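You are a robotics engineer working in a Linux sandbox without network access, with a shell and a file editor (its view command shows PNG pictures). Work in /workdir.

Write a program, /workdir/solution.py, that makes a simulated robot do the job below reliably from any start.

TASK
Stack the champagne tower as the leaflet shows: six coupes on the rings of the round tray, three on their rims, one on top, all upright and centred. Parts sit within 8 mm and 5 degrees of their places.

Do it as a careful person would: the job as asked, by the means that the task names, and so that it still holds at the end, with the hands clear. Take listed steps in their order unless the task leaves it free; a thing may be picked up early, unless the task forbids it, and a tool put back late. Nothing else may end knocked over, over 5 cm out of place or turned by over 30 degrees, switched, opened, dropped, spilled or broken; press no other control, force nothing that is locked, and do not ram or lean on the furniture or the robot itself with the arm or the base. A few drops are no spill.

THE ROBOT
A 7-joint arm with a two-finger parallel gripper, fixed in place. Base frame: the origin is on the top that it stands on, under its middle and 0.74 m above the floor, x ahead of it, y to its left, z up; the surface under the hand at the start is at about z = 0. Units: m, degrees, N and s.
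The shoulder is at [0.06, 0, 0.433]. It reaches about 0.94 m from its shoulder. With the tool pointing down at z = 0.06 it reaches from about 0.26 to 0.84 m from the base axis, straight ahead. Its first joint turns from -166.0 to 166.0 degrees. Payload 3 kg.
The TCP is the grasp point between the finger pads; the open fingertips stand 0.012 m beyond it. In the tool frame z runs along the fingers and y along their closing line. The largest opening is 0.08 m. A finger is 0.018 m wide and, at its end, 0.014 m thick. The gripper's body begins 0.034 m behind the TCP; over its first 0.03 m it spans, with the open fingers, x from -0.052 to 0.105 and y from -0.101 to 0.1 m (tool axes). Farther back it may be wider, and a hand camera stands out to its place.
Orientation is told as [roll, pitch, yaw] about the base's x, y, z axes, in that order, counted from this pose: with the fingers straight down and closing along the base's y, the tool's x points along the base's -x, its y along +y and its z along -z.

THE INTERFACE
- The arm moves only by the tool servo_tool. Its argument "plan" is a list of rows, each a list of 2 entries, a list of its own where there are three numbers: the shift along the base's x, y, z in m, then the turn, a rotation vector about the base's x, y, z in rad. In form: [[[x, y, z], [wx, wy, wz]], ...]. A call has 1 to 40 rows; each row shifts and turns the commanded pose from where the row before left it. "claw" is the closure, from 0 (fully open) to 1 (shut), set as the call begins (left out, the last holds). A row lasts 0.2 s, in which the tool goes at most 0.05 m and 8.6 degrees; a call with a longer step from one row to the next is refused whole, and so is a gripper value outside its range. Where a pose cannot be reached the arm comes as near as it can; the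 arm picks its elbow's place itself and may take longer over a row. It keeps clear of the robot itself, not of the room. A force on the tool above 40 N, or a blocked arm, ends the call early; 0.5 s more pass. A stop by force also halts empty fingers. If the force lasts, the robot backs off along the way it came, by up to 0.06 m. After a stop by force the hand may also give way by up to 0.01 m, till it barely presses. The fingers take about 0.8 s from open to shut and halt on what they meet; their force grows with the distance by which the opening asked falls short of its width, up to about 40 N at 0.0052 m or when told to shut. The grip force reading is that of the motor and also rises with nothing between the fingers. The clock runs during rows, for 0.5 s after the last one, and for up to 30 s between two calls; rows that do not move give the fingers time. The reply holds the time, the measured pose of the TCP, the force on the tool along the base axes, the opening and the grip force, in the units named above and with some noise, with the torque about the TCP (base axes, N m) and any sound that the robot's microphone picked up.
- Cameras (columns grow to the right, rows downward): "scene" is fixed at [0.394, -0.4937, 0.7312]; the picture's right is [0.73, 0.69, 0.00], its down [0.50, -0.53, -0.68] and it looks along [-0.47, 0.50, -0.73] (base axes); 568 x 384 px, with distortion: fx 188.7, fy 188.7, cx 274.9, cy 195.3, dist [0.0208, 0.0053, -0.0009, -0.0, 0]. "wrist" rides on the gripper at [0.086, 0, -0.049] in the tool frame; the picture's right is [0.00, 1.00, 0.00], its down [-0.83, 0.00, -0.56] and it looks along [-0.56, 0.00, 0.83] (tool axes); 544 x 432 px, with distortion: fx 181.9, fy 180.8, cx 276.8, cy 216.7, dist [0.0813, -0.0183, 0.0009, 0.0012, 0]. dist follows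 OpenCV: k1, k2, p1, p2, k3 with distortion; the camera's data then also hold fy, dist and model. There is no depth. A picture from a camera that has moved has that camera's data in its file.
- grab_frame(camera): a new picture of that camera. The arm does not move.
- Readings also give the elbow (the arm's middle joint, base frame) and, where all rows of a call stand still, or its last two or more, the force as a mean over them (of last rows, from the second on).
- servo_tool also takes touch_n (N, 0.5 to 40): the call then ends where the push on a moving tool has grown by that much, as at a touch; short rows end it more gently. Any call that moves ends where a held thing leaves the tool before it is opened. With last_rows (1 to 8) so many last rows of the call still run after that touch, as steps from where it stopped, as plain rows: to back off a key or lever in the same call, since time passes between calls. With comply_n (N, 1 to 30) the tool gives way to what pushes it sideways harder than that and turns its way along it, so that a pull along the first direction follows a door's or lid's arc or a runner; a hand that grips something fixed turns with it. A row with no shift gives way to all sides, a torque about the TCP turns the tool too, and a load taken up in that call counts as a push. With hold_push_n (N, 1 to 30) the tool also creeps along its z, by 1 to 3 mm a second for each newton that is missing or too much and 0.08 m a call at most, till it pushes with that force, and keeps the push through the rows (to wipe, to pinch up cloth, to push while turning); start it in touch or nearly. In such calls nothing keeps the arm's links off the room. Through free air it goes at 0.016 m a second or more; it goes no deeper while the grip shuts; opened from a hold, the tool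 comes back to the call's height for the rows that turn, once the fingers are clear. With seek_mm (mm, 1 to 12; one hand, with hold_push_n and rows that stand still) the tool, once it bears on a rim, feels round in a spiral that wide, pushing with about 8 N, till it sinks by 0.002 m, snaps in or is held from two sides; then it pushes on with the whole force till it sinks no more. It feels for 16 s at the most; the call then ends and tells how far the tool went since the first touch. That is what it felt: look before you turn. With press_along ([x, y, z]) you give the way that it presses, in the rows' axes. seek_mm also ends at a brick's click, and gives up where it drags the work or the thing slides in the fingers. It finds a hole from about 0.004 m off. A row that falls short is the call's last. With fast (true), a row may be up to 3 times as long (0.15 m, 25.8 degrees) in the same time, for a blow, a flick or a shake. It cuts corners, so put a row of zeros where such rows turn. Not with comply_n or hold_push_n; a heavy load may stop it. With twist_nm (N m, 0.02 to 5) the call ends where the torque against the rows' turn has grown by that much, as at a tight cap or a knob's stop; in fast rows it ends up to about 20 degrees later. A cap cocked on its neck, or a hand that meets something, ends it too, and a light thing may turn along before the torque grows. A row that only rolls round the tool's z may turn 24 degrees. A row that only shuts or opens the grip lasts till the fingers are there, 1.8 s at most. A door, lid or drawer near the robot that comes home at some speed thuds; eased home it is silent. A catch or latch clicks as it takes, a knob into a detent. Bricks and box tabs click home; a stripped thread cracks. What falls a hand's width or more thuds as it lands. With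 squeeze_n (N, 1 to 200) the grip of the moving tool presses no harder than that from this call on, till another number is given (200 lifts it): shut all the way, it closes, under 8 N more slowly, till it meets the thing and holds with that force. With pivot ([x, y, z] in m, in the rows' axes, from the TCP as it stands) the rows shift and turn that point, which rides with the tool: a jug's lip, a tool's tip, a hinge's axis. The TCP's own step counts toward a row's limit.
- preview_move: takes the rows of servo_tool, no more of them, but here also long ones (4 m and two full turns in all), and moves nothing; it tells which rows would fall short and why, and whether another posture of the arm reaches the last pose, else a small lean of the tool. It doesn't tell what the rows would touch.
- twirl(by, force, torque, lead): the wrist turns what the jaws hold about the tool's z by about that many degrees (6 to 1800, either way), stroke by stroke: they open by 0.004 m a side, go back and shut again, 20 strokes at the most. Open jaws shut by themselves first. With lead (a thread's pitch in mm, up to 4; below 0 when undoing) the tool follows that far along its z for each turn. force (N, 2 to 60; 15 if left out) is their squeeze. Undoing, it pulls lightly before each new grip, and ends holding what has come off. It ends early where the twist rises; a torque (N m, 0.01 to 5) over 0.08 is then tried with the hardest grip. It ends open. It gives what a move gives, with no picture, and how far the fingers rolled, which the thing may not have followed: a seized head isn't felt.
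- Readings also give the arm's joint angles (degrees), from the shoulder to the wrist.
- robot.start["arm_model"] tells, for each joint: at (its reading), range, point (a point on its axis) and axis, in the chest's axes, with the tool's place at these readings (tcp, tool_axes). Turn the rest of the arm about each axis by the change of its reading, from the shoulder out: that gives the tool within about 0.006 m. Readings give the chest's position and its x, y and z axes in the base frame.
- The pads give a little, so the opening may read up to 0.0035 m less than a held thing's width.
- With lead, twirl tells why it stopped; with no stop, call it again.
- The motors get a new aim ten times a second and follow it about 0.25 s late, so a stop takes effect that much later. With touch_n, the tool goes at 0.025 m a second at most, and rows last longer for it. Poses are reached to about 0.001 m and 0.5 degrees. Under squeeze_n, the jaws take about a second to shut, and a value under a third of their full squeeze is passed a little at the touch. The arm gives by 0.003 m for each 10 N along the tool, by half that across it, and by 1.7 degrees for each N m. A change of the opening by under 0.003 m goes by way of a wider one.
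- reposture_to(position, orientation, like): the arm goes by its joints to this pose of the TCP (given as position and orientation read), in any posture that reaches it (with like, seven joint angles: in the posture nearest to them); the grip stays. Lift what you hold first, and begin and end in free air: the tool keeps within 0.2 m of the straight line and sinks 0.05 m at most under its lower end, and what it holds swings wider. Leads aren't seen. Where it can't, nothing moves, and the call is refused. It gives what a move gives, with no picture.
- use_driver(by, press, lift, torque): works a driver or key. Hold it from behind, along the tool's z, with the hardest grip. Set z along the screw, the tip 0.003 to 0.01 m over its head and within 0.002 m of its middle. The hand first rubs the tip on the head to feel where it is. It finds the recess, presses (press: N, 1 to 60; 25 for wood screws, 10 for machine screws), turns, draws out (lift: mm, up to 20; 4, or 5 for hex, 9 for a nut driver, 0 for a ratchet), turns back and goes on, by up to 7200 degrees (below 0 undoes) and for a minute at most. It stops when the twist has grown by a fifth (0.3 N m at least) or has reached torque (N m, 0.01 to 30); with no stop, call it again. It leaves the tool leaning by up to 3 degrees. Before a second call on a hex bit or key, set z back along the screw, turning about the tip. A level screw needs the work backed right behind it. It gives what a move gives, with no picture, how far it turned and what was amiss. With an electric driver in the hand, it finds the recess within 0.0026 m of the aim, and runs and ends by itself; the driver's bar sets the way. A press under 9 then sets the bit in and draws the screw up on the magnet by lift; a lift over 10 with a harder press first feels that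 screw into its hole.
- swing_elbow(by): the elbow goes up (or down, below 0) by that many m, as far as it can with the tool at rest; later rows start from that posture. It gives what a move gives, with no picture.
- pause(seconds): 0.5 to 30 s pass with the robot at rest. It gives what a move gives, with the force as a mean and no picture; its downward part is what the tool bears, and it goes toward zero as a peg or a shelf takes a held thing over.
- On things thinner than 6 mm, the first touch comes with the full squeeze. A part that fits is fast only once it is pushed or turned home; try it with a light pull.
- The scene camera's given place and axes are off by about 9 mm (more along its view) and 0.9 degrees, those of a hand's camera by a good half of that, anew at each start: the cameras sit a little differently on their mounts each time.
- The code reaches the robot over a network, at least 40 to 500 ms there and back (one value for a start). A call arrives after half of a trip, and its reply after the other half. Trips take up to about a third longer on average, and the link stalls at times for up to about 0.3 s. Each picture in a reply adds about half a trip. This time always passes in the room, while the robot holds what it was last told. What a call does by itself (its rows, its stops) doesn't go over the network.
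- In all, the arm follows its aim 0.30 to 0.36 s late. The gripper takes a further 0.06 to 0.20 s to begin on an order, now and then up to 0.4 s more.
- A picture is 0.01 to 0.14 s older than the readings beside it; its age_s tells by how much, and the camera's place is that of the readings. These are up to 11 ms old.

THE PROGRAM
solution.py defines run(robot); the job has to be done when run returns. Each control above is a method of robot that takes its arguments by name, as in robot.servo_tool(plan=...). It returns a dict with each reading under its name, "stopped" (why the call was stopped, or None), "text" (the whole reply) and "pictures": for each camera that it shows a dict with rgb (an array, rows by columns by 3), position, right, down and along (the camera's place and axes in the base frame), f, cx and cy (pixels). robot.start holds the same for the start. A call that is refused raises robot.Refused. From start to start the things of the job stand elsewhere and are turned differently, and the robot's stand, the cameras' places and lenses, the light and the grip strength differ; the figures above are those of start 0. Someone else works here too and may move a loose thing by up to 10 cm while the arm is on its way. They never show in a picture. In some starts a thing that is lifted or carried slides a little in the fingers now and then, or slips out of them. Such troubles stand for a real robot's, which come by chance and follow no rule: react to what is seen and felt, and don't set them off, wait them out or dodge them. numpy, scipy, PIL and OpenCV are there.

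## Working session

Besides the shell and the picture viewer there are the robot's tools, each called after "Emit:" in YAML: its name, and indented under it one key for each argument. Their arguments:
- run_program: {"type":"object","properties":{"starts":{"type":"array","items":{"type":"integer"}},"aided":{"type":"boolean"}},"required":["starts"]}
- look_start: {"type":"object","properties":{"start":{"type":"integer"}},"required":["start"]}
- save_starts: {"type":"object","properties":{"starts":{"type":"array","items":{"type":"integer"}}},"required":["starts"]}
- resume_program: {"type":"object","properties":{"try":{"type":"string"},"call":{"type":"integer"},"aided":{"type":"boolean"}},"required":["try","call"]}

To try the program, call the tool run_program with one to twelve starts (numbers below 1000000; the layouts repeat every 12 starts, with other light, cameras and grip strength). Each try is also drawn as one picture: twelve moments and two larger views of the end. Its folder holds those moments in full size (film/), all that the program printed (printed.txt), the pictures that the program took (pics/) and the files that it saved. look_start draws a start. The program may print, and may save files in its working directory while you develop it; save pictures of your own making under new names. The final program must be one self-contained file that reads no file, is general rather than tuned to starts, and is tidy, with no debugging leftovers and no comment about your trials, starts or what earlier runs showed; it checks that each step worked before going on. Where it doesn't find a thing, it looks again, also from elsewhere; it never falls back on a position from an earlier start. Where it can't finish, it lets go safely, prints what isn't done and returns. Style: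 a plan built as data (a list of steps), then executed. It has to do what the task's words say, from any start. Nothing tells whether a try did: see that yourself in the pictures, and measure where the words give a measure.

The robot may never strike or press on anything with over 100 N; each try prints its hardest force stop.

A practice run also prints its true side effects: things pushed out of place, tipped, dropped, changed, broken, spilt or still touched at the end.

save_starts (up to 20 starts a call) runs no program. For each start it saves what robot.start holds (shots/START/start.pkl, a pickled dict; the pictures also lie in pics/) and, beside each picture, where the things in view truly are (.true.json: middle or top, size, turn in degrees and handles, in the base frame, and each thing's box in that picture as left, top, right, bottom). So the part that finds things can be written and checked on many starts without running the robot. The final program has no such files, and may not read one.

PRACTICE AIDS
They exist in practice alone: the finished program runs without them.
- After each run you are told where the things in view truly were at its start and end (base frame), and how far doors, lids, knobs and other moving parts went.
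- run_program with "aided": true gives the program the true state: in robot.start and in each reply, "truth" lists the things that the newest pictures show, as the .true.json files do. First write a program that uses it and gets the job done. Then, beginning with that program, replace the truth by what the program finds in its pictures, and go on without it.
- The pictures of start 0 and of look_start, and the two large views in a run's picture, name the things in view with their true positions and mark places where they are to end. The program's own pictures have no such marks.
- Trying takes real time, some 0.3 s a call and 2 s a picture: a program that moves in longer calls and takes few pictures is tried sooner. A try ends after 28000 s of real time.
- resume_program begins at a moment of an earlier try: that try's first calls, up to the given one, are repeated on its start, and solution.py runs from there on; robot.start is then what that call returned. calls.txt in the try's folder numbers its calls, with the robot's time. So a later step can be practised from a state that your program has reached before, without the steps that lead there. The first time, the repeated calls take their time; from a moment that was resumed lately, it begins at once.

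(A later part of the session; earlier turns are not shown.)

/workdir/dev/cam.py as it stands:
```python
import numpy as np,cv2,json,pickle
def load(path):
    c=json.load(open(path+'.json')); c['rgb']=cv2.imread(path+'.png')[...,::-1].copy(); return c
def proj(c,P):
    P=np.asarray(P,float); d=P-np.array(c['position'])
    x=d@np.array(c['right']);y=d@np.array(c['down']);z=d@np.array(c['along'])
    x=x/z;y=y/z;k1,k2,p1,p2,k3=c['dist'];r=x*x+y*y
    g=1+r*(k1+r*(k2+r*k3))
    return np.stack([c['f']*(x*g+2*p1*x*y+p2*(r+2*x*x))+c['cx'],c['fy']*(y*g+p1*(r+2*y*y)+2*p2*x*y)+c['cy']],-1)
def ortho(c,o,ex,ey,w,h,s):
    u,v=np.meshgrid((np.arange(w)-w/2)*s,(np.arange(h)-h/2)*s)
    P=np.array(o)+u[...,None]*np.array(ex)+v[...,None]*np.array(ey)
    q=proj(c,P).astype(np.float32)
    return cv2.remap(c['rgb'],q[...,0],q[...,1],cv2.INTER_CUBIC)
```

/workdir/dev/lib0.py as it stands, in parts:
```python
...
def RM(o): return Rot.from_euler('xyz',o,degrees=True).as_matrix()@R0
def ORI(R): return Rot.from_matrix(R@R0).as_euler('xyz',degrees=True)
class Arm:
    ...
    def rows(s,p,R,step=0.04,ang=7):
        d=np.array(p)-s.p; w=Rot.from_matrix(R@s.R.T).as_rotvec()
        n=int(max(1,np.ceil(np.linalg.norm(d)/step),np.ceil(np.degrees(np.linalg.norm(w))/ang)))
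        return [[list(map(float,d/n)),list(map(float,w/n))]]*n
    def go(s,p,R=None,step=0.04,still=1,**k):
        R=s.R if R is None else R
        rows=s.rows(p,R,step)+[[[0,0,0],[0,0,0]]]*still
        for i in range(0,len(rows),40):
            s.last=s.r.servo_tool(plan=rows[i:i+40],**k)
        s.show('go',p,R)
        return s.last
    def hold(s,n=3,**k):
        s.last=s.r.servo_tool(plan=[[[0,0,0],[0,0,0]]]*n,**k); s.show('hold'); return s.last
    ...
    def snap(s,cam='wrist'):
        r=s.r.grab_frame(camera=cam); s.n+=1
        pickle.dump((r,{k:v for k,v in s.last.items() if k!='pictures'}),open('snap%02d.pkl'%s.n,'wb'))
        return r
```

View /workdir/dev/a.png

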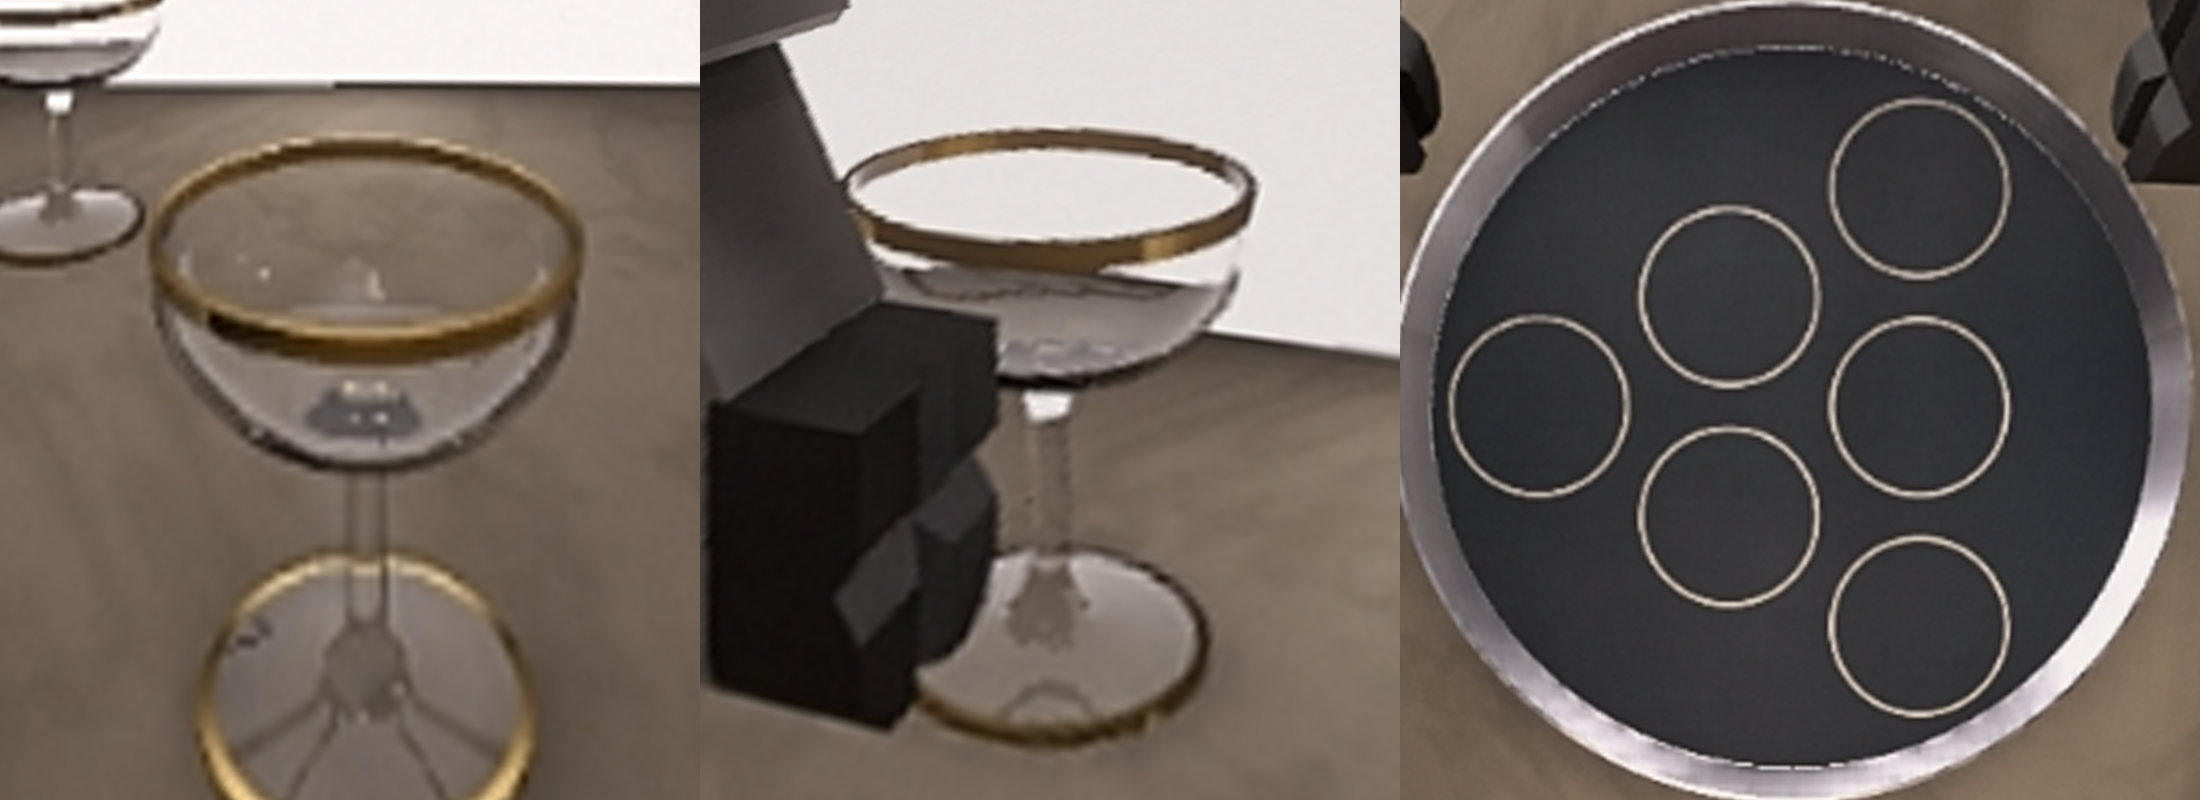

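```bash
cd /workdir; cat >> dev/lib0.py <<'E'
def near(r,p,name='champagne coupe'):
    T=[t for t in r['truth'] if t['name']==name]
    return min(T,key=lambda t:np.linalg.norm(np.array(t['centre'][:2])-np.array(p[:2])))
E
cat dev/lib0.py - > solution.py <<'E'
def run(robot):
    a=Arm(robot)
    g=np.array([0.555,-0.096,0])
    a.go(g+[0,0.039,0.2],RM([0,0,0]),claw=0.7)
    for z,yaw,psi,sq in [(0.09,0,0,200),(0.085,0,0,200),(0.081,0,0,200),(0.094,0,0,200),(0.088,8,0,200),(0.088,16,0,200),(0.088,0,20,200),(0.089,0,35,200),(0.088,0,0,15)]:
        print('=====',z,yaw,psi,sq)
        R=RM([0,psi,yaw]); u=R[:,1]
        p=g+0.039*u+[0,0,z]
        a.go(p+[0,0,0.04],R,claw=0.7)
        a.go(p,R,step=0.01,touch_n=4)
        a.hold(8,claw=1.0,squeeze_n=sq)
        r=a.snap(); print('  gripped',near(r,g))
        a.go(p+[0,0,0.04],R,step=0.01,still=4); print(a.last.get('mean force'))
        r=a.snap(); print('  lifted',near(r,g))
        a.go(p+[0,0,-0.003],R,step=0.004,touch_n=2,still=0); print(a.last['text'][:200].split('\n')[0])
        a.hold(5,claw=0.7)
        a.go(p+[0,0,0.04],R,step=0.02)
        r=a.snap(); t=near(r,g); print('  down',t)
        g=np.array(t['centre'][:2]+[0])
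E
```

```text
(no output)
```

Emit:
run_program:
  starts: [1]
  aided: true

```text
start 1: the program ran to its end; ended at 145 s after 91 calls; force stops 0; side effects: none; picture: runs/004_start1/film.png
truly, at the start (base frame, m): tower tray middle [0.476, -0.311, 0.008], turned -180.0 degrees; champagne coupe middle [0.555, -0.096, 0.045], turned -157.0 degrees; champagne coupe middle [0.686, -0.31, 0.045], turned -174.0 degrees; champagne coupe middle [0.686, -0.416, 0.045], turned -178.0 degrees; champagne coupe middle [0.749, -0.207, 0.045], turned 173.0 degrees; champagne coupe middle [0.819, -0.422, 0.045], turned -167.0 degrees; champagne coupe middle [0.233, -0.161, 0.045], turned 162.0 degrees; champagne coupe middle [0.229, -0.305, 0.045], turned -170.0 degrees; champagne coupe middle [0.234, -0.426, 0.045], turned -177.0 degrees; champagne coupe middle [0.092, -0.261, 0.045], turned 148.0 degrees; champagne coupe middle [0.082, -0.391, 0.045], turned -169.0 degrees; leaflet middle [0.46, -0.582, 0.133], turned 180.0 degrees
truly, at the end (base frame, m): tower tray middle [0.476, -0.311, 0.008], turned -180.0 degrees; champagne coupe middle [0.532, 0.071, 0.045], turned -158.0 degrees; champagne coupe middle [0.686, -0.31, 0.045], turned -174.0 degrees; champagne coupe middle [0.749, -0.207, 0.045], turned 173.0 degrees; champagne coupe middle [0.819, -0.422, 0.045], turned -167.0 degrees; champagne coupe middle [0.233, -0.161, 0.045], turned 162.0 degrees; champagne coupe middle [0.229, -0.305, 0.045], turned -170.0 degrees; champagne coupe middle [0.234, -0.426, 0.045], turned -177.0 degrees; champagne coupe middle [0.092, -0.261, 0.045], turned 148.0 degrees; champagne coupe middle [0.082, -0.391, 0.045], turned -169.0 degrees
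anded pose now lies on the row's line, as far along as the tool got []
clock: 123.6
hold t 125.6 [0.5397, 0.0743, 0.099] [0.1, 34.8, 0.3]  F [0.4, -0.1, -0.5] T [0.03, -0.02, 0.01] w 0.0237 0.0 q [0.0, 41.9, 7.6, 109.4, -1.1, 63.6, 7.8] None []
go t 127.0 [0.5392, 0.0743, 0.1285] [0.1, 34.8, -0.2]  err [ 0.2  0.3 -0.5] 0.34 F [0.1, 0.1, -0.5] T [-0.03, 0.03, -0.01] w 0.0236 0.1 q [-0.3, 38.0, 7.9, 110.8, -0.5, 66.0, 8.0] None []
  down {'name': 'champagne coupe', 'centre': [0.534, 0.053, 0.045], 'size': [0.081, 0.079, 0.09], 'yaw': -157.0, 'tilt': 0, 'foot_top_z': [0.0, 0.09]}
===== 0.088 0 0 15
go t 129.2 [0.5339, 0.0913, 0.1284] [0.0, 0.2, -0.2]  err [-0.1 -0.7  0.4] 0.28 F [0.9, 0.0, 0.9] T [0.03, -0.02, -0.02] w 0.0236 0.0 q [5.4, 25.7, 4.4, 138.5, -6.7, 16.2, 16.0] None []
go t 131.8 [0.5336, 0.0916, 0.0881] [-0.2, -0.1, 0.3]  err [-0.4 -0.4  0.1] 0.37 F [-0.2, 0.1, 0.2] T [0.03, 0.0, -0.01] w 0.0236 0.2 q [7.1, 32.4, 2.5, 136.4, -8.0, 11.3, 16.7] None []
hold t 135.7 [0.5337, 0.0921, 0.0886] [-0.5, 0.0, 0.3]  F [-0.8, 0.9, 1.7] T [-0.19, 0.02, -0.02] w 0.0057 15.7 q [7.8, 32.3, 2.0, 136.3, -8.2, 11.6, 17.2] None []
  gripped {'name': 'champagne coupe', 'centre': [0.533, 0.056, 0.045], 'size': [0.081, 0.079, 0.09], 'yaw': -158.0, 'tilt': 0, 'foot_top_z': [0.0, 0.091]}
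go t 138.3 [0.5343, 0.0915, 0.1275] [0.7, -0.2, -0.1]  err [ 0.3 -0.5 -0.5] 0.73 F [0.0, 0.6, -1.4] T [0.02, 0.0, 0.04] w 0.0043 14.0 q [4.5, 25.8, 5.2, 138.7, -6.1, 15.4, 15.1] None []
[0.02, 0.13, -0.75]
  lifted {'name': 'champagne coupe', 'centre': [0.533, 0.063, 0.078], 'size': [0.081, 0.079, 0.09], 'yaw': -159.0, 'tilt': 11, 'foot_top_z': [0.025, 0.132]}
go t 141.0 [0.5342, 0.0918, 0.0984] [0.1, 0.1, -0.2]  err [ 0.2 -0.2 13.4] 0.25 F [-0.5, -0.3, -1.4] T [0.01, -0.01, -0.03] w 0.0043 13.9 q [6.4, 30.8, 3.3, 136.8, -7.2, 12.7, 16.4] stopped in row 10: the force on the tool changed by as much as was asked; the commanded pose now lies on the row's line, as far along as the tool got []
clock: 141.0
hold t 143.2 [0.5343, 0.092, 0.0985] [0.1, 0.1, -0.2]  F [-0.2, 0.1, -0.2] T [-0.01, 0.01, 0.0] w 0.0241 0.5 q [6.3, 30.8, 3.3, 136.8, -7.2, 12.7, 16.4] None []
go t 144.6 [0.5342, 0.092, 0.1276] [0.1, 0.1, 0.3]  err [ 0.2  0.  -0.4] 0.33 F [0.2, -0.6, -0.1] T [0.02, -0.02, 0.0] w 0.024 0.1 q [5.4, 25.8, 4.4, 138.4, -6.6, 16.1, 15.4] None []
  down {'name': 'champagne coupe', 'centre': [0.532, 0.071, 0.045], 'size': [0.081, 0.079, 0.09], 'yaw': -158.0, 'tilt': 0, 'foot_top_z': [0.0, 0.09]}
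```

```bash
cd /workdir; sed -e 's/ q \[[^]]*\]//' -e "s/'name': 'champagne coupe', //" -e "s/'size': \[0.081, 0.079, 0.09\], //" runs/004_start1/printed.txt | grep -v clock | awk '/^=====/{n=0} {n++; if(n==1||n==4||n==5||n==6||n==7||n==8||n==12) print}' | cut -c1-170;  python3 -c "
import cv2,numpy as np,glob
f=sorted(glob.glob('runs/004_start1/pics/*_wrist.png'))[1:]
L=[cv2.resize(cv2.imread(f[i]),None,fx=1.1,fy=1.1,interpolation=cv2.INTER_CUBIC) for i in [0,1,4,7,10,22]]
cv2.imwrite('dev/a.png',np.vstack([np.hstack(L[:3]),np.hstack(L[3:])]))
"
```

```text
go t 1.9 [0.5545, -0.0554, 0.1997] [0.0, 0.0, -0.1]  err [-0.5  1.6 -0.3] 0.10 F [0.1, 0.5, 0.0] T [0.02, 0.02, -0.04] w 0.0235 0.0 None []
===== 0.09 0 0 200
hold t 8.8 [0.5563, -0.0588, 0.0922] [-0.7, -0.1, 0.3]  F [-1.0, 0.0, 4.8] T [-0.44, 0.03, -0.06] w 0.0044 35.1 None []
  gripped {'centre': [0.556, -0.094, 0.046], 'yaw': -155.0, 'tilt': 2, 'foot_top_z': [-0.001, 0.092]}
go t 11.4 [0.554, -0.0566, 0.1274] [0.8, -0.1, -0.1]  err [-1.   0.4 -2.6] 0.81 F [0.2, 0.7, -0.7] T [0.05, 0.01, -0.02] w 0.0033 34.8 None []
[-0.04, 0.04, -0.78]
  lifted {'centre': [0.554, -0.085, 0.076], 'yaw': -156.0, 'tilt': 11, 'foot_top_z': [0.022, 0.129]}
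  down {'centre': [0.554, -0.078, 0.045], 'yaw': -155.0, 'tilt': 0, 'foot_top_z': [0.0, 0.09]}
===== 0.085 0 0 200
hold t 24.1 [0.5552, -0.0403, 0.0875] [-0.8, -0.2, -0.1]  F [0.1, -1.1, 5.6] T [-0.56, 0.0, -0.03] w 0.0047 34.8 None []
  gripped {'centre': [0.555, -0.075, 0.046], 'yaw': -154.0, 'tilt': 2, 'foot_top_z': [-0.001, 0.092]}
go t 26.7 [0.5533, -0.0383, 0.122] [0.7, 0.0, 0.1]  err [-0.7  0.7 -3. ] 0.71 F [-0.5, 0.8, -0.7] T [0.02, 0.02, 0.03] w 0.0035 34.9 None []
[-0.06, 0.15, -0.95]
  lifted {'centre': [0.553, -0.067, 0.075], 'yaw': -155.0, 'tilt': 10, 'foot_top_z': [0.021, 0.129]}
  down {'centre': [0.554, -0.06, 0.045], 'yaw': -154.0, 'tilt': 0, 'foot_top_z': [0.0, 0.09]}
===== 0.081 0 0 200
hold t 39.9 [0.5551, -0.0226, 0.0848] [-1.0, 0.0, -0.2]  F [0.0, -2.4, 6.8] T [-0.7, 0.03, -0.03] w 0.0067 34.8 None []
  gripped {'centre': [0.555, -0.056, 0.046], 'yaw': -154.0, 'tilt': 2, 'foot_top_z': [-0.001, 0.094]}
go t 42.5 [0.5521, -0.0195, 0.1171] [1.0, 0.1, 0.0]  err [-1.9  1.5 -3.9] 1.00 F [-0.1, 0.1, -1.6] T [0.03, 0.02, 0.0] w 0.0038 34.5 None []
[0.23, 0.0, -0.95]
  lifted {'centre': [0.552, -0.046, 0.072], 'yaw': -155.0, 'tilt': 13, 'foot_top_z': [0.016, 0.128]}
  down {'centre': [0.554, -0.035, 0.045], 'yaw': -154.0, 'tilt': 0, 'foot_top_z': [0.0, 0.09]}
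===== 0.094 0 0 200
hold t 55.2 [0.5544, 0.003, 0.0949] [-0.1, -0.3, 0.2]  F [0.8, -0.4, 2.9] T [-0.26, -0.1, 0.07] w 0.004 35.2 None []
  gripped {'centre': [0.554, -0.033, 0.045], 'yaw': -153.0, 'tilt': 1, 'foot_top_z': [0.0, 0.091]}
go t 57.8 [0.5538, 0.004, 0.1336] [0.2, 0.2, 0.2]  err [-0.2  0.  -0.4] 0.35 F [-0.2, -0.2, -1.2] T [0.01, 0.02, 0.02] w 0.0033 34.9 None []
[-0.27, -0.02, -0.95]
  lifted {'centre': [0.554, -0.025, 0.078], 'yaw': -154.0, 'tilt': 10, 'foot_top_z': [0.025, 0.132]}
  down {'centre': [0.554, -0.018, 0.045], 'yaw': -155.0, 'tilt': 0, 'foot_top_z': [0.0, 0.09]}
===== 0.088 8 0 200
hold t 70.8 [0.5493, 0.0196, 0.0907] [-0.5, -0.3, 7.8]  F [-0.1, -1.6, 3.4] T [-0.41, -0.01, -0.01] w 0.0056 35.0 None []
  gripped {'centre': [0.554, -0.016, 0.046], 'yaw': -154.0, 'tilt': 1, 'foot_top_z': [0.0, 0.092]}
go t 73.4 [0.5483, 0.0214, 0.1257] [0.5, 0.2, 8.3]  err [-0.3  0.8 -2.3] 0.62 F [-0.1, -0.4, -1.4] T [0.01, -0.01, -0.02] w 0.0045 35.0 None []
[-0.1, 0.02, -0.82]
  lifted {'centre': [0.552, -0.008, 0.076], 'yaw': -154.0, 'tilt': 10, 'foot_top_z': [0.024, 0.129]}
  down {'centre': [0.549, -0.001, 0.045], 'yaw': -153.0, 'tilt': 0, 'foot_top_z': [0.0, 0.09]}
===== 0.088 16 0 200
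hold t 86.6 [0.5389, 0.0364, 0.0902] [-0.6, -0.3, 15.9]  F [-0.1, -1.3, 3.5] T [-0.39, -0.13, -0.06] w 0.0062 35.4 None []
  gripped {'centre': [0.549, 0.002, 0.046], 'yaw': -154.0, 'tilt': 1, 'foot_top_z': [0.0, 0.092]}
go t 89.2 [0.5364, 0.0369, 0.1261] [0.6, 0.1, 16.0]  err [-1.9  0.4 -1.9] 0.61 F [0.1, 0.2, -0.4] T [0.0, -0.01, 0.02] w 0.0048 35.3 None []
[0.0, -0.03, -0.79]
  lifted {'centre': [0.544, 0.009, 0.077], 'yaw': -154.0, 'tilt': 10, 'foot_top_z': [0.025, 0.129]}
  down {'centre': [0.544, 0.016, 0.045], 'yaw': -154.0, 'tilt': 0, 'foot_top_z': [0.0, 0.09]}
===== 0.088 0 20 200
hold t 103.0 [0.5449, 0.0536, 0.0898] [-0.6, 20.4, -0.2]  F [-0.1, -0.2, 4.0] T [-0.35, 0.05, -0.02] w 0.005 35.3 None []
  gripped {'centre': [0.543, 0.018, 0.046], 'yaw': -157.0, 'tilt': 1, 'foot_top_z': [0.0, 0.091]}
go t 105.7 [0.543, 0.0556, 0.1264] [0.8, 19.9, -0.1]  err [-1.   0.6 -1.6] 0.85 F [-0.3, -0.8, -0.7] T [0.06, 0.0, 0.01] w 0.002 35.3 None []
[-0.17, -0.03, -0.98]
  lifted {'centre': [0.539, 0.028, 0.063], 'yaw': -155.0, 'tilt': 11, 'foot_top_z': [0.009, 0.117]}
  down {'centre': [0.539, 0.035, 0.045], 'yaw': -154.0, 'tilt': 0, 'foot_top_z': [0.0, 0.09]}
===== 0.089 0 35 200
hold t 118.2 [0.5395, 0.0744, 0.0895] [-0.7, 35.1, -0.7]  F [-1.1, -0.2, 3.5] T [-0.26, 0.05, -0.01] w 0.0052 34.7 None []
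  gripped {'centre': [0.536, 0.038, 0.045], 'yaw': -158.0, 'tilt': 0, 'foot_top_z': [0.0, 0.091]}
go t 120.8 [0.5388, 0.0735, 0.1277] [0.3, 35.3, 0.4]  err [-0.2 -0.5 -1.3] 0.45 F [-0.3, 0.3, -1.4] T [0.01, 0.01, -0.03] w 0.0042 34.9 None []
[-0.05, -0.38, -0.79]
  lifted {'centre': [0.535, 0.044, 0.078], 'yaw': -157.0, 'tilt': 10, 'foot_top_z': [0.026, 0.13]}
  down {'centre': [0.534, 0.053, 0.045], 'yaw': -157.0, 'tilt': 0, 'foot_top_z': [0.0, 0.09]}
===== 0.088 0 0 15
hold t 135.7 [0.5337, 0.0921, 0.0886] [-0.5, 0.0, 0.3]  F [-0.8, 0.9, 1.7] T [-0.19, 0.02, -0.02] w 0.0057 15.7 None []
  gripped {'centre': [0.533, 0.056, 0.045], 'yaw': -158.0, 'tilt': 0, 'foot_top_z': [0.0, 0.091]}
go t 138.3 [0.5343, 0.0915, 0.1275] [0.7, -0.2, -0.1]  err [ 0.3 -0.5 -0.5] 0.73 F [0.0, 0.6, -1.4] T [0.02, 0.0, 0.04] w 0.0043 14.0 None []
[0.02, 0.13, -0.75]
  lifted {'centre': [0.533, 0.063, 0.078], 'yaw': -159.0, 'tilt': 11, 'foot_top_z': [0.025, 0.132]}
  down {'centre': [0.532, 0.071, 0.045], 'yaw': -158.0, 'tilt': 0, 'foot_top_z': [0.0, 0.09]}
```

View /workdir/dev/a.png

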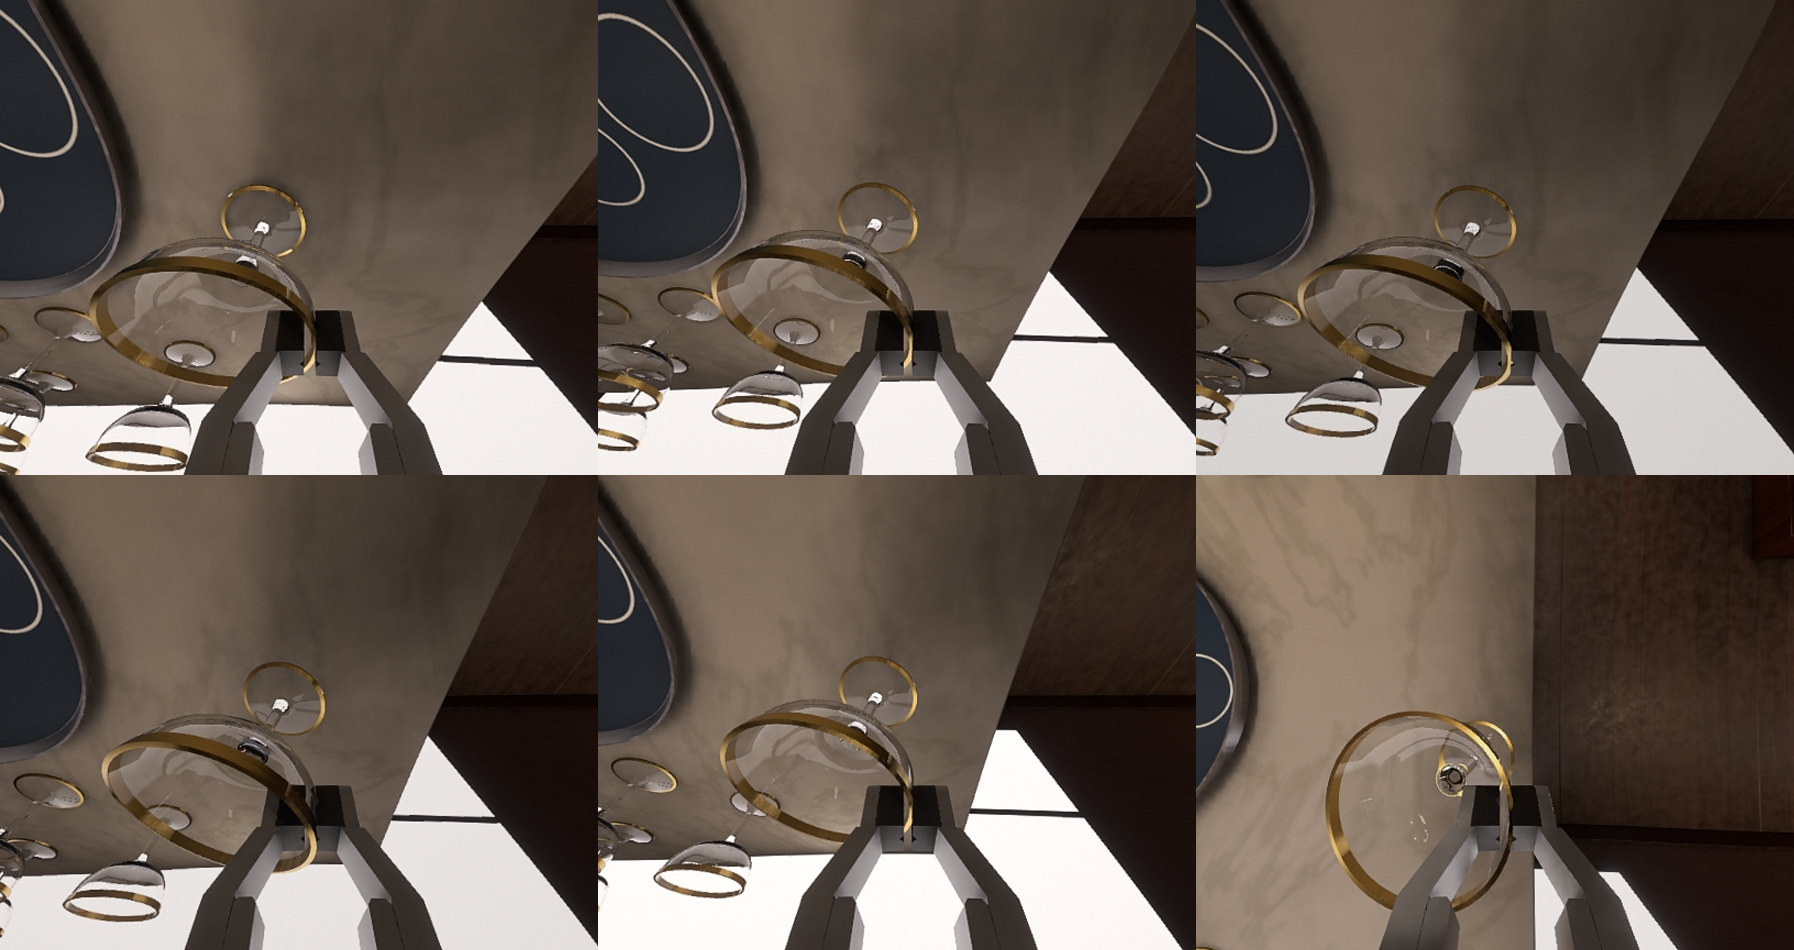

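```bash
cd /workdir; cat >> dev/lib0.py <<'E'
def grasp(rim,phi,psi,s,depth=0.002):
    u=np.array([np.cos(np.radians(phi)),np.sin(np.radians(phi)),0]); Z=np.array([0,0,1.]); a=np.radians(10)
    d=-np.cos(a)*Z-np.sin(a)*u; n=np.cos(a)*u-np.sin(a)*Z
    y=s*n; z=Rot.from_rotvec(y*np.radians(psi)).apply(d)
    return np.array(rim)+0.039*u+depth*d, np.stack([np.cross(y,z),y,z],1)
def prev(a,poses):
    p,R=a.p,a.R; rows=[]
    for q,Q in poses:
        rows.append([list(map(float,q-p)),list(map(float,Rot.from_matrix(Q@R.T).as_rotvec()))]); p,R=q,Q
    return a.r.preview_move(plan=rows)['text']
E
cat dev/lib0.py - > solution.py <<'E'
def run(robot):
    a=Arm(robot)
    a.go([0.38,-0.04,0.36],RM([0,20,0])); a.snap()
    a.go([0.33,0.15,0.33],RM([0,30,30])); a.snap()
    a.go([0.33,-0.2,0.33],RM([0,30,-30])); a.snap()
    a.go([0.38,-0.04,0.33],RM([0,10,-10])); a.snap(); a.snap('scene')
    for name,rim in [('front1',[0.187,-0.036,0.094]),('front2',[0.237,-0.04,0.184]),('top',[0.288,-0.043,0.274])]:
        for s in (1,-1):
            for psi in (0,15,30):
                out=[]
                t=time.time()
                for b in (-30,0,30,60,90):
                    p,R=grasp(rim,-16+s*b,psi,s)
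                    h=p.copy();h[2]+=0.11 if name=='front1' else 0.05
                    m=np.array([0.38,-0.04,0.33])
                    txt=prev(a,[(m,R),(h,R),(p,R)])
                    print(name,s,psi,b,np.round(ORI(R)),txt[:230].replace('would fall short: ','').replace("the arm would meet the robot's body",'BODY').replace('no clear posture reaches the last pose from here','NOPOST').replace('degrees about the base axes',''))
                print(time.time()-t)
E
```

```text
(no output)
```

Emit:
run_program:
  starts: [7]

```text
start 7: the program ran to its end; ended at 22 s after 99 calls; force stops 0; side effects: none; picture: runs/005_start7/film.png
truly, at the start (base frame, m): tower tray middle [0.288, -0.043, 0.008], turned -94.0 degrees; champagne coupe middle [0.223, 0.185, 0.045], turned -86.0 degrees; champagne coupe middle [0.324, 0.192, 0.045], turned -86.0 degrees; champagne coupe middle [0.421, 0.189, 0.045], turned -92.0 degrees; champagne coupe middle [0.252, 0.334, 0.045], turned -93.0 degrees; champagne coupe middle [0.423, 0.302, 0.045], turned -110.0 degrees; champagne coupe middle [0.185, -0.269, 0.045], turned -85.0 degrees; champagne coupe middle [0.316, -0.272, 0.045], turned -98.0 degrees; champagne coupe middle [0.423, -0.274, 0.045], turned -87.0 degrees; champagne coupe middle [0.208, -0.411, 0.045], turned -92.0 degrees; champagne coupe middle [0.429, -0.382, 0.045], turned -105.0 degrees; leaflet middle [0.582, -0.04, 0.133], turned -90.0 degrees
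truly, at the end (base frame, m): tower tray middle [0.288, -0.043, 0.008], turned -94.0 degrees; champagne coupe middle [0.223, 0.185, 0.045], turned -86.0 degrees; champagne coupe middle [0.324, 0.192, 0.045], turned -86.0 degrees; champagne coupe middle [0.421, 0.189, 0.045], turned -92.0 degrees; champagne coupe middle [0.252, 0.334, 0.045], turned -93.0 degrees; champagne coupe middle [0.423, 0.302, 0.045], turned -110.0 degrees; champagne coupe middle [0.185, -0.269, 0.045], turned -85.0 degrees; champagne coupe middle [0.316, -0.272, 0.045], turned -98.0 degrees; champagne coupe middle [0.423, -0.274, 0.045], turned -87.0 degrees; champagne coupe middle [0.208, -0.411, 0.045], turned -92.0 degrees; champagne coupe middle [0.429, -0.382, 0.045], turned -105.0 degrees; leaflet middle [0.582, -0.04, 0.133], turned -90.0 degrees
 -1 15 90 [ 10.  15. -13.] row 2, 3 (row 2: joint 2, 4 at its end (1 is at the shoulder); short by 0.011 m and 0.0 degrees; another posture of the arm reaches the last pose)
1.4601900577545166
front2 -1 30 -30 [ 12.  29. 110.] row 2, 3 (row 2: BODY; short by 0.053 m and 0.0 degrees; another posture of the arm reaches the last pose)
front2 -1 30 0 [12. 29. 80.] every row is in reach
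front2 -1 30 30 [12. 29. 50.] every row is in reach
front2 -1 30 60 [12. 29. 20.] every row is in reach
front2 -1 30 90 [ 12.  29. -10.] every row is in reach
0.8062899112701416
top 1 0 -30 [ -10.    0. -136.] every row is in reach
top 1 0 0 [ -10.    0. -106.] every row is in reach
top 1 0 30 [-10.   0. -76.] every row is in reach
top 1 0 60 [-10.   0. -46.] every row is in reach
top 1 0 90 [-10.   0. -16.] row 3 (row 3: joint 2, 4 at its end (1 is at the shoulder); short by 0.011 m and 0.0 degrees; NOPOST; it does with the tool turned by [-14.0, 4.0, 0.0] degrees about the 
0.7124204635620117
top 1 15 -30 [ -10.   15. -139.] every row is in reach
top 1 15 0 [ -10.   15. -109.] every row is in reach
top 1 15 30 [-10.  15. -79.] every row is in reach
top 1 15 60 [-10.  15. -49.] every row is in reach
top 1 15 90 [-10.  15. -19.] every row is in reach
0.6128158569335938
top 1 30 -30 [ -12.   29. -142.] every row is in reach
top 1 30 0 [ -12.   29. -112.] every row is in reach
top 1 30 30 [-12.  29. -82.] every row is in reach
top 1 30 60 [-12.  29. -52.] every row is in reach
top 1 30 90 [-12.  29. -22.] every row is in reach
2.011547088623047
top -1 0 -30 [ 10.   0. 104.] every row is in reach
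top -1 0 0 [10.  0. 74.] every row is in reach
top -1 0 30 [10.  0. 44.] every row is in reach
top -1 0 60 [10.  0. 14.] every row is in reach
top -1 0 90 [ 10.   0. -16.] row 3 (row 3: joint 2, 4 at its end (1 is at the shoulder); short by 0.031 m and 0.0 degrees; NOPOST; it does with the tool turned by [-7.0, 13.0, 2.0] degrees about the 
0.6630134582519531
top -1 15 -30 [ 10.  15. 107.] every row is in reach
top -1 15 0 [10. 15. 77.] every row is in reach
top -1 15 30 [10. 15. 47.] every row is in reach
top -1 15 60 [10. 15. 17.] every row is in reach
top -1 15 90 [ 10.  15. -13.] every row is in reach
0.6401505470275879
top -1 30 -30 [ 12.  29. 110.] every row is in reach
top -1 30 0 [12. 29. 80.] every row is in reach
top -1 30 30 [12. 29. 50.] every row is in reach
top -1 30 60 [12. 29. 20.] every row is in reach
top -1 30 90 [ 12.  29. -10.] every row is in reach
0.6486785411834717
```

```bash
cd /workdir; grep -E '^front' runs/005_start7/printed.txt | sed -e 's/(1 is at the shoulder)//' -e 's/ and 0.0 degrees//' -e 's/every row is in reach/OK/' -e 's/another posture of the arm reaches the last pose/OTHER/' -e 's/; it does with.*//' -e 's/\[.*\]//' -e 's/short by//' -e 's/at its end//'| cut -c1-100; grep '^go' runs/005_start7/printed.txt | cut -c1-220;  python3 -c "
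import cv2,numpy as np,glob
f=sorted(glob.glob('runs/005_start7/pics/*_wrist.png'))[1:]
L=[cv2.resize(cv2.imread(f[i]),None,fx=1.5,fy=1.5,interpolation=cv2.INTER_CUBIC) for i in range(4)]
cv2.imwrite('dev/a.png',np.vstack([np.hstack(L[:2]),np.hstack(L[2:])]))
"
```

```text
front1 1 0 -30  row 2, 3 (row 2: joint 2, 4  ;  0.079 m; NOPOST
front1 1 0 0  row 2, 3 (row 2: joint 2, 4  ;  0.064 m; NOPOST
front1 1 0 30  row 2, 3 (row 2: joint 2, 4  ;  0.07 m; NOPOST
front1 1 0 60  row 2, 3 (row 2: joint 2, 4  ;  0.095 m; NOPOST
front1 1 0 90  row 2, 3 (row 2: BODY;  0.143 m; NOPOST)
front1 1 15 -30  row 2, 3 (row 2: joint 4  ;  0.112 m; NOPOST
front1 1 15 0  row 2, 3 (row 2: joint 2, 4  ;  0.061 m; NOPOST
front1 1 15 30  row 2, 3 (row 2: joint 2, 4  ;  0.04 m; NOPOST
front1 1 15 60  row 2, 3 (row 2: joint 4  ;  0.046 m; OTHER)
front1 1 15 90  row 2, 3 (row 2: joint 2, 4  ;  0.067 m; NOPOST
front1 1 30 -30  row 2, 3 (row 2: joint 4  ;  0.144 m; NOPOST
front1 1 30 0  row 2, 3 (row 2: joint 4  ;  0.045 m; NOPOST
front1 1 30 30  row 3 (row 3: BODY;  0.036 m; OTHER)
front1 1 30 60  OK
front1 1 30 90  row 3 (row 3: BODY;  0.044 m; NOPOST
front1 -1 0 -30  row 2, 3 (row 2: joint 2, 4  ;  0.072 m; NOPOST
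front1 -1 0 0  row 2, 3 (row 2: joint 2, 4  ;  0.063 m; NOPOST
front1 -1 0 30  row 2, 3 (row 2: joint 2, 4  ;  0.078 m; NOPOST
front1 -1 0 60  row 2, 3 (row 2: joint 2, 4  ;  0.11 m; NOPOST
front1 -1 0 90  row 2, 3 (row 2: joint 2, 4  ;  0.152 m; NOPOST)
front1 -1 15 -30  row 2, 3 (row 2: BODY;  0.105 m; NOPOST
front1 -1 15 0  row 2, 3 (row 2: joint 2, 4  ;  0.057 m; NOPOST
front1 -1 15 30  row 2, 3 (row 2: joint 2, 4  ;  0.043 m; NOPOST
front1 -1 15 60  row 2, 3 (row 2: joint 2, 4  ;  0.05 m; OTHER)
front1 -1 15 90  row 2, 3 (row 2: joint 2, 4  ;  0.077 m; NOPOST)
front1 -1 30 -30  row 2, 3 (row 2: BODY;  0.113 m; NOPOST)
front1 -1 30 0  row 2, 3 (row 2: joint 2, 4  ;  0.039 m; NOPOST
front1 -1 30 30  row 3 (row 3: BODY;  0.046 m; NOPOST
front1 -1 30 60  OK
front1 -1 30 90  row 3 (row 3: BODY;  0.031 m; NOPOST
front2 1 0 -30  row 2, 3 (row 2: joint 2, 4  ;  0.011 m; OTHER)
front2 1 0 0  row 3 (row 3: joint 2, 4  ;  0.046 m; OTHER)
front2 1 0 30  row 2, 3 (row 2: joint 2, 4  ;  0.007 m; OTHER)
front2 1 0 60  row 2, 3 (row 2: joint 2, 4  ;  0.034 m; OTHER)
front2 1 0 90  row 2, 3 (row 2: BODY;  0.084 m; OTHER)
front2 1 15 -30  row 2, 3 (row 2: joint 2, 4  ;  0.044 m; OTHER)
front2 1 15 0  OK
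front2 1 15 30  OK
front2 1 15 60  OK
front2 1 15 90  row 2, 3 (row 2: joint 2, 4  ;  0.005 m; OTHER)
front2 1 30 -30  row 2, 3 (row 2: joint 4  ;  0.077 m; OTHER)
front2 1 30 0  OK
front2 1 30 30  OK
front2 1 30 60  OK
front2 1 30 90  OK
front2 -1 0 -30  row 2, 3 (row 2: joint 2, 4  ;  0.012 m; OTHER)
front2 -1 0 0  row 3 (row 3: joint 2, 4  ;  0.048 m; OTHER)
front2 -1 0 30  row 2, 3 (row 2: joint 2, 4  ;  0.011 m; OTHER)
front2 -1 0 60  row 2, 3 (row 2: joint 2, 4  ;  0.046 m; OTHER)
front2 -1 0 90  row 2, 3 (row 2: joint 2, 4  ;  0.092 m; OTHER)
front2 -1 15 -30  row 2, 3 (row 2: BODY;  0.046 m; OTHER)
front2 -1 15 0  OK
front2 -1 15 30  OK
front2 -1 15 60  OK
front2 -1 15 90  row 2, 3 (row 2: joint 2, 4  ;  0.011 m; OTHER)
front2 -1 30 -30  row 2, 3 (row 2: BODY;  0.053 m; OTHER)
front2 -1 30 0  OK
front2 -1 30 30  OK
front2 -1 30 60  OK
front2 -1 30 90  OK
go t 1.7 [0.3795, -0.0396, 0.3605] [0.0, 19.8, -0.1]  err [-0.5  0.4  0.5] 0.22 F [-0.2, 0.5, -0.3] T [0.04, 0.0, -0.02] w 0.0801 0.1 q [20.6, -24.9, -26.0, 150.2, -11.5, 72.9, 4.1] None []
go t 3.9 [0.3305, 0.1497, 0.3276] [0.2, 30.1, 30.3]  err [ 0.5 -0.3 -2.4] 0.28 F [0.1, 0.1, 0.6] T [0.02, -0.01, -0.03] w 0.0801 0.2 q [38.6, -14.1, -9.4, 148.1, -2.3, 76.0, 1.0] None []
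go t 6.8 [0.331, -0.1997, 0.3333] [-0.2, 30.1, -30.3]  err [1.  0.3 3.3] 0.28 F [0.3, 0.4, -0.4] T [0.01, -0.02, 0.0] w 0.0801 0.0 q [7.5, -13.2, -41.9, 142.8, -9.7, 77.8, 3.7] None []
go t 9.0 [0.3798, -0.0412, 0.3285] [0.1, 10.1, -9.9]  err [-0.2 -1.2 -1.5] 0.16 F [0.5, -0.2, -0.3] T [-0.01, 0.02, 0.01] w 0.0801 0.0 q [17.6, -28.3, -26.4, 159.1, -13.3, 57.6, 13.1] None []
```

View /workdir/dev/a.png

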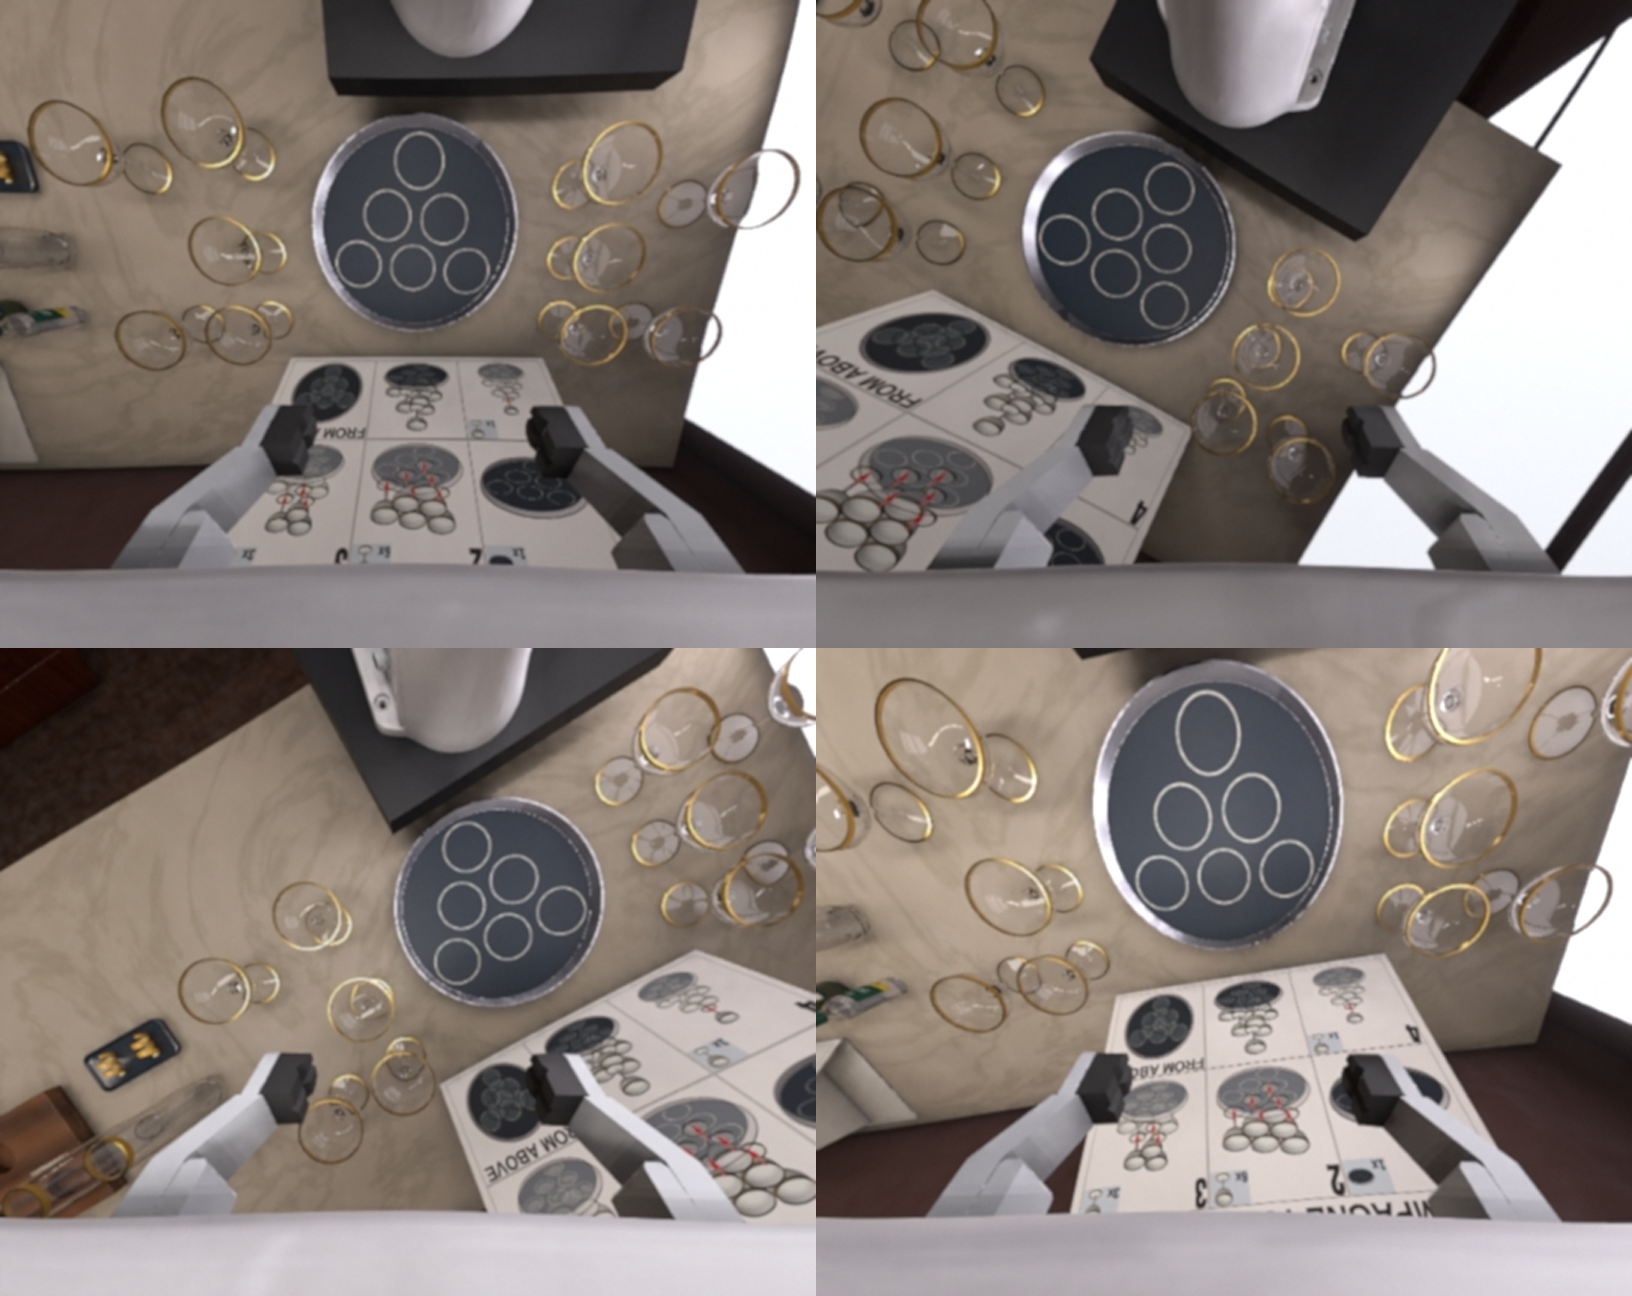

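```bash
cd /workdir/dev; cat >> cam.py <<'E'
def ray(c,uv):
    K=np.array([[c['f'],0,c['cx']],[0,c['fy'],c['cy']],[0,0,1]])
    n=cv2.undistortPointsIter(np.array(uv,float).reshape(-1,1,2),K,np.array(c['dist'],float),None,None,(3,50,1e-9)).reshape(-1,2)
    d=n[:,:1]*np.array(c['right'])+n[:,1:]*np.array(c['down'])+np.array(c['along'])
    return d/np.linalg.norm(d,axis=1)[:,None]
def tri(obs):
    A=0;b=0
    for c,uv in obs:
        d=ray(c,uv)[0];M=np.eye(3)-np.outer(d,d);A=A+M;b=b+M@np.array(c['position'])
    return np.linalg.solve(A,b)
E
python3 -c "
from cam import *
import glob
f=sorted(glob.glob('../runs/005_start7/pics/*_wrist.png'))[1:]
C=[load(x[:-4]) for x in f]
off=[(0,0),(816,0),(0,648),(816,648)]
def T(*o): print(np.round(tri([(C[i],((u-off[i][0]+.5)/1.5-.5,(v-off[i][1]+.5)/1.5-.5)) for i,u,v in o]),3))
T((0,329,77),(1,1090,60),(2,392,819))
T((0,336,95),(1,1103,83),(2,394,833))
T((0,684,69),(1,1369,235))
T((0,661,87),(1,1355,241))
T((0,291,357),(1,932,291),(2,441,1084),(3,1115,995))
T((0,541,358),(1,1189,425),(2,694,951),(3,1387,954))
print('mid line')
T((0,374,439),(3,1206,1068))
T((0,470,439),(3,1315,1056))
"
python3 -c "
import cv2,numpy as np,pickle
L=[cv2.resize(pickle.load(open(f'../shots/{s}/start.pkl','rb'))['pictures']['scene']['rgb'][...,::-1],None,fx=1.6,fy=1.6,interpolation=cv2.INTER_CUBIC) for s in (8,10)]
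cv2.imwrite('a.png',np.hstack(L))
"
```

```text
[ 0.146 -0.123  0.1  ]
[ 0.146 -0.125  0.07 ]
[0.146 0.216 0.102]
[0.151 0.211 0.083]
[ 0.478 -0.242  0.009]
[0.477 0.162 0.015]
mid line
[ 0.521 -0.091  0.156]
[0.535 0.028 0.141]
```

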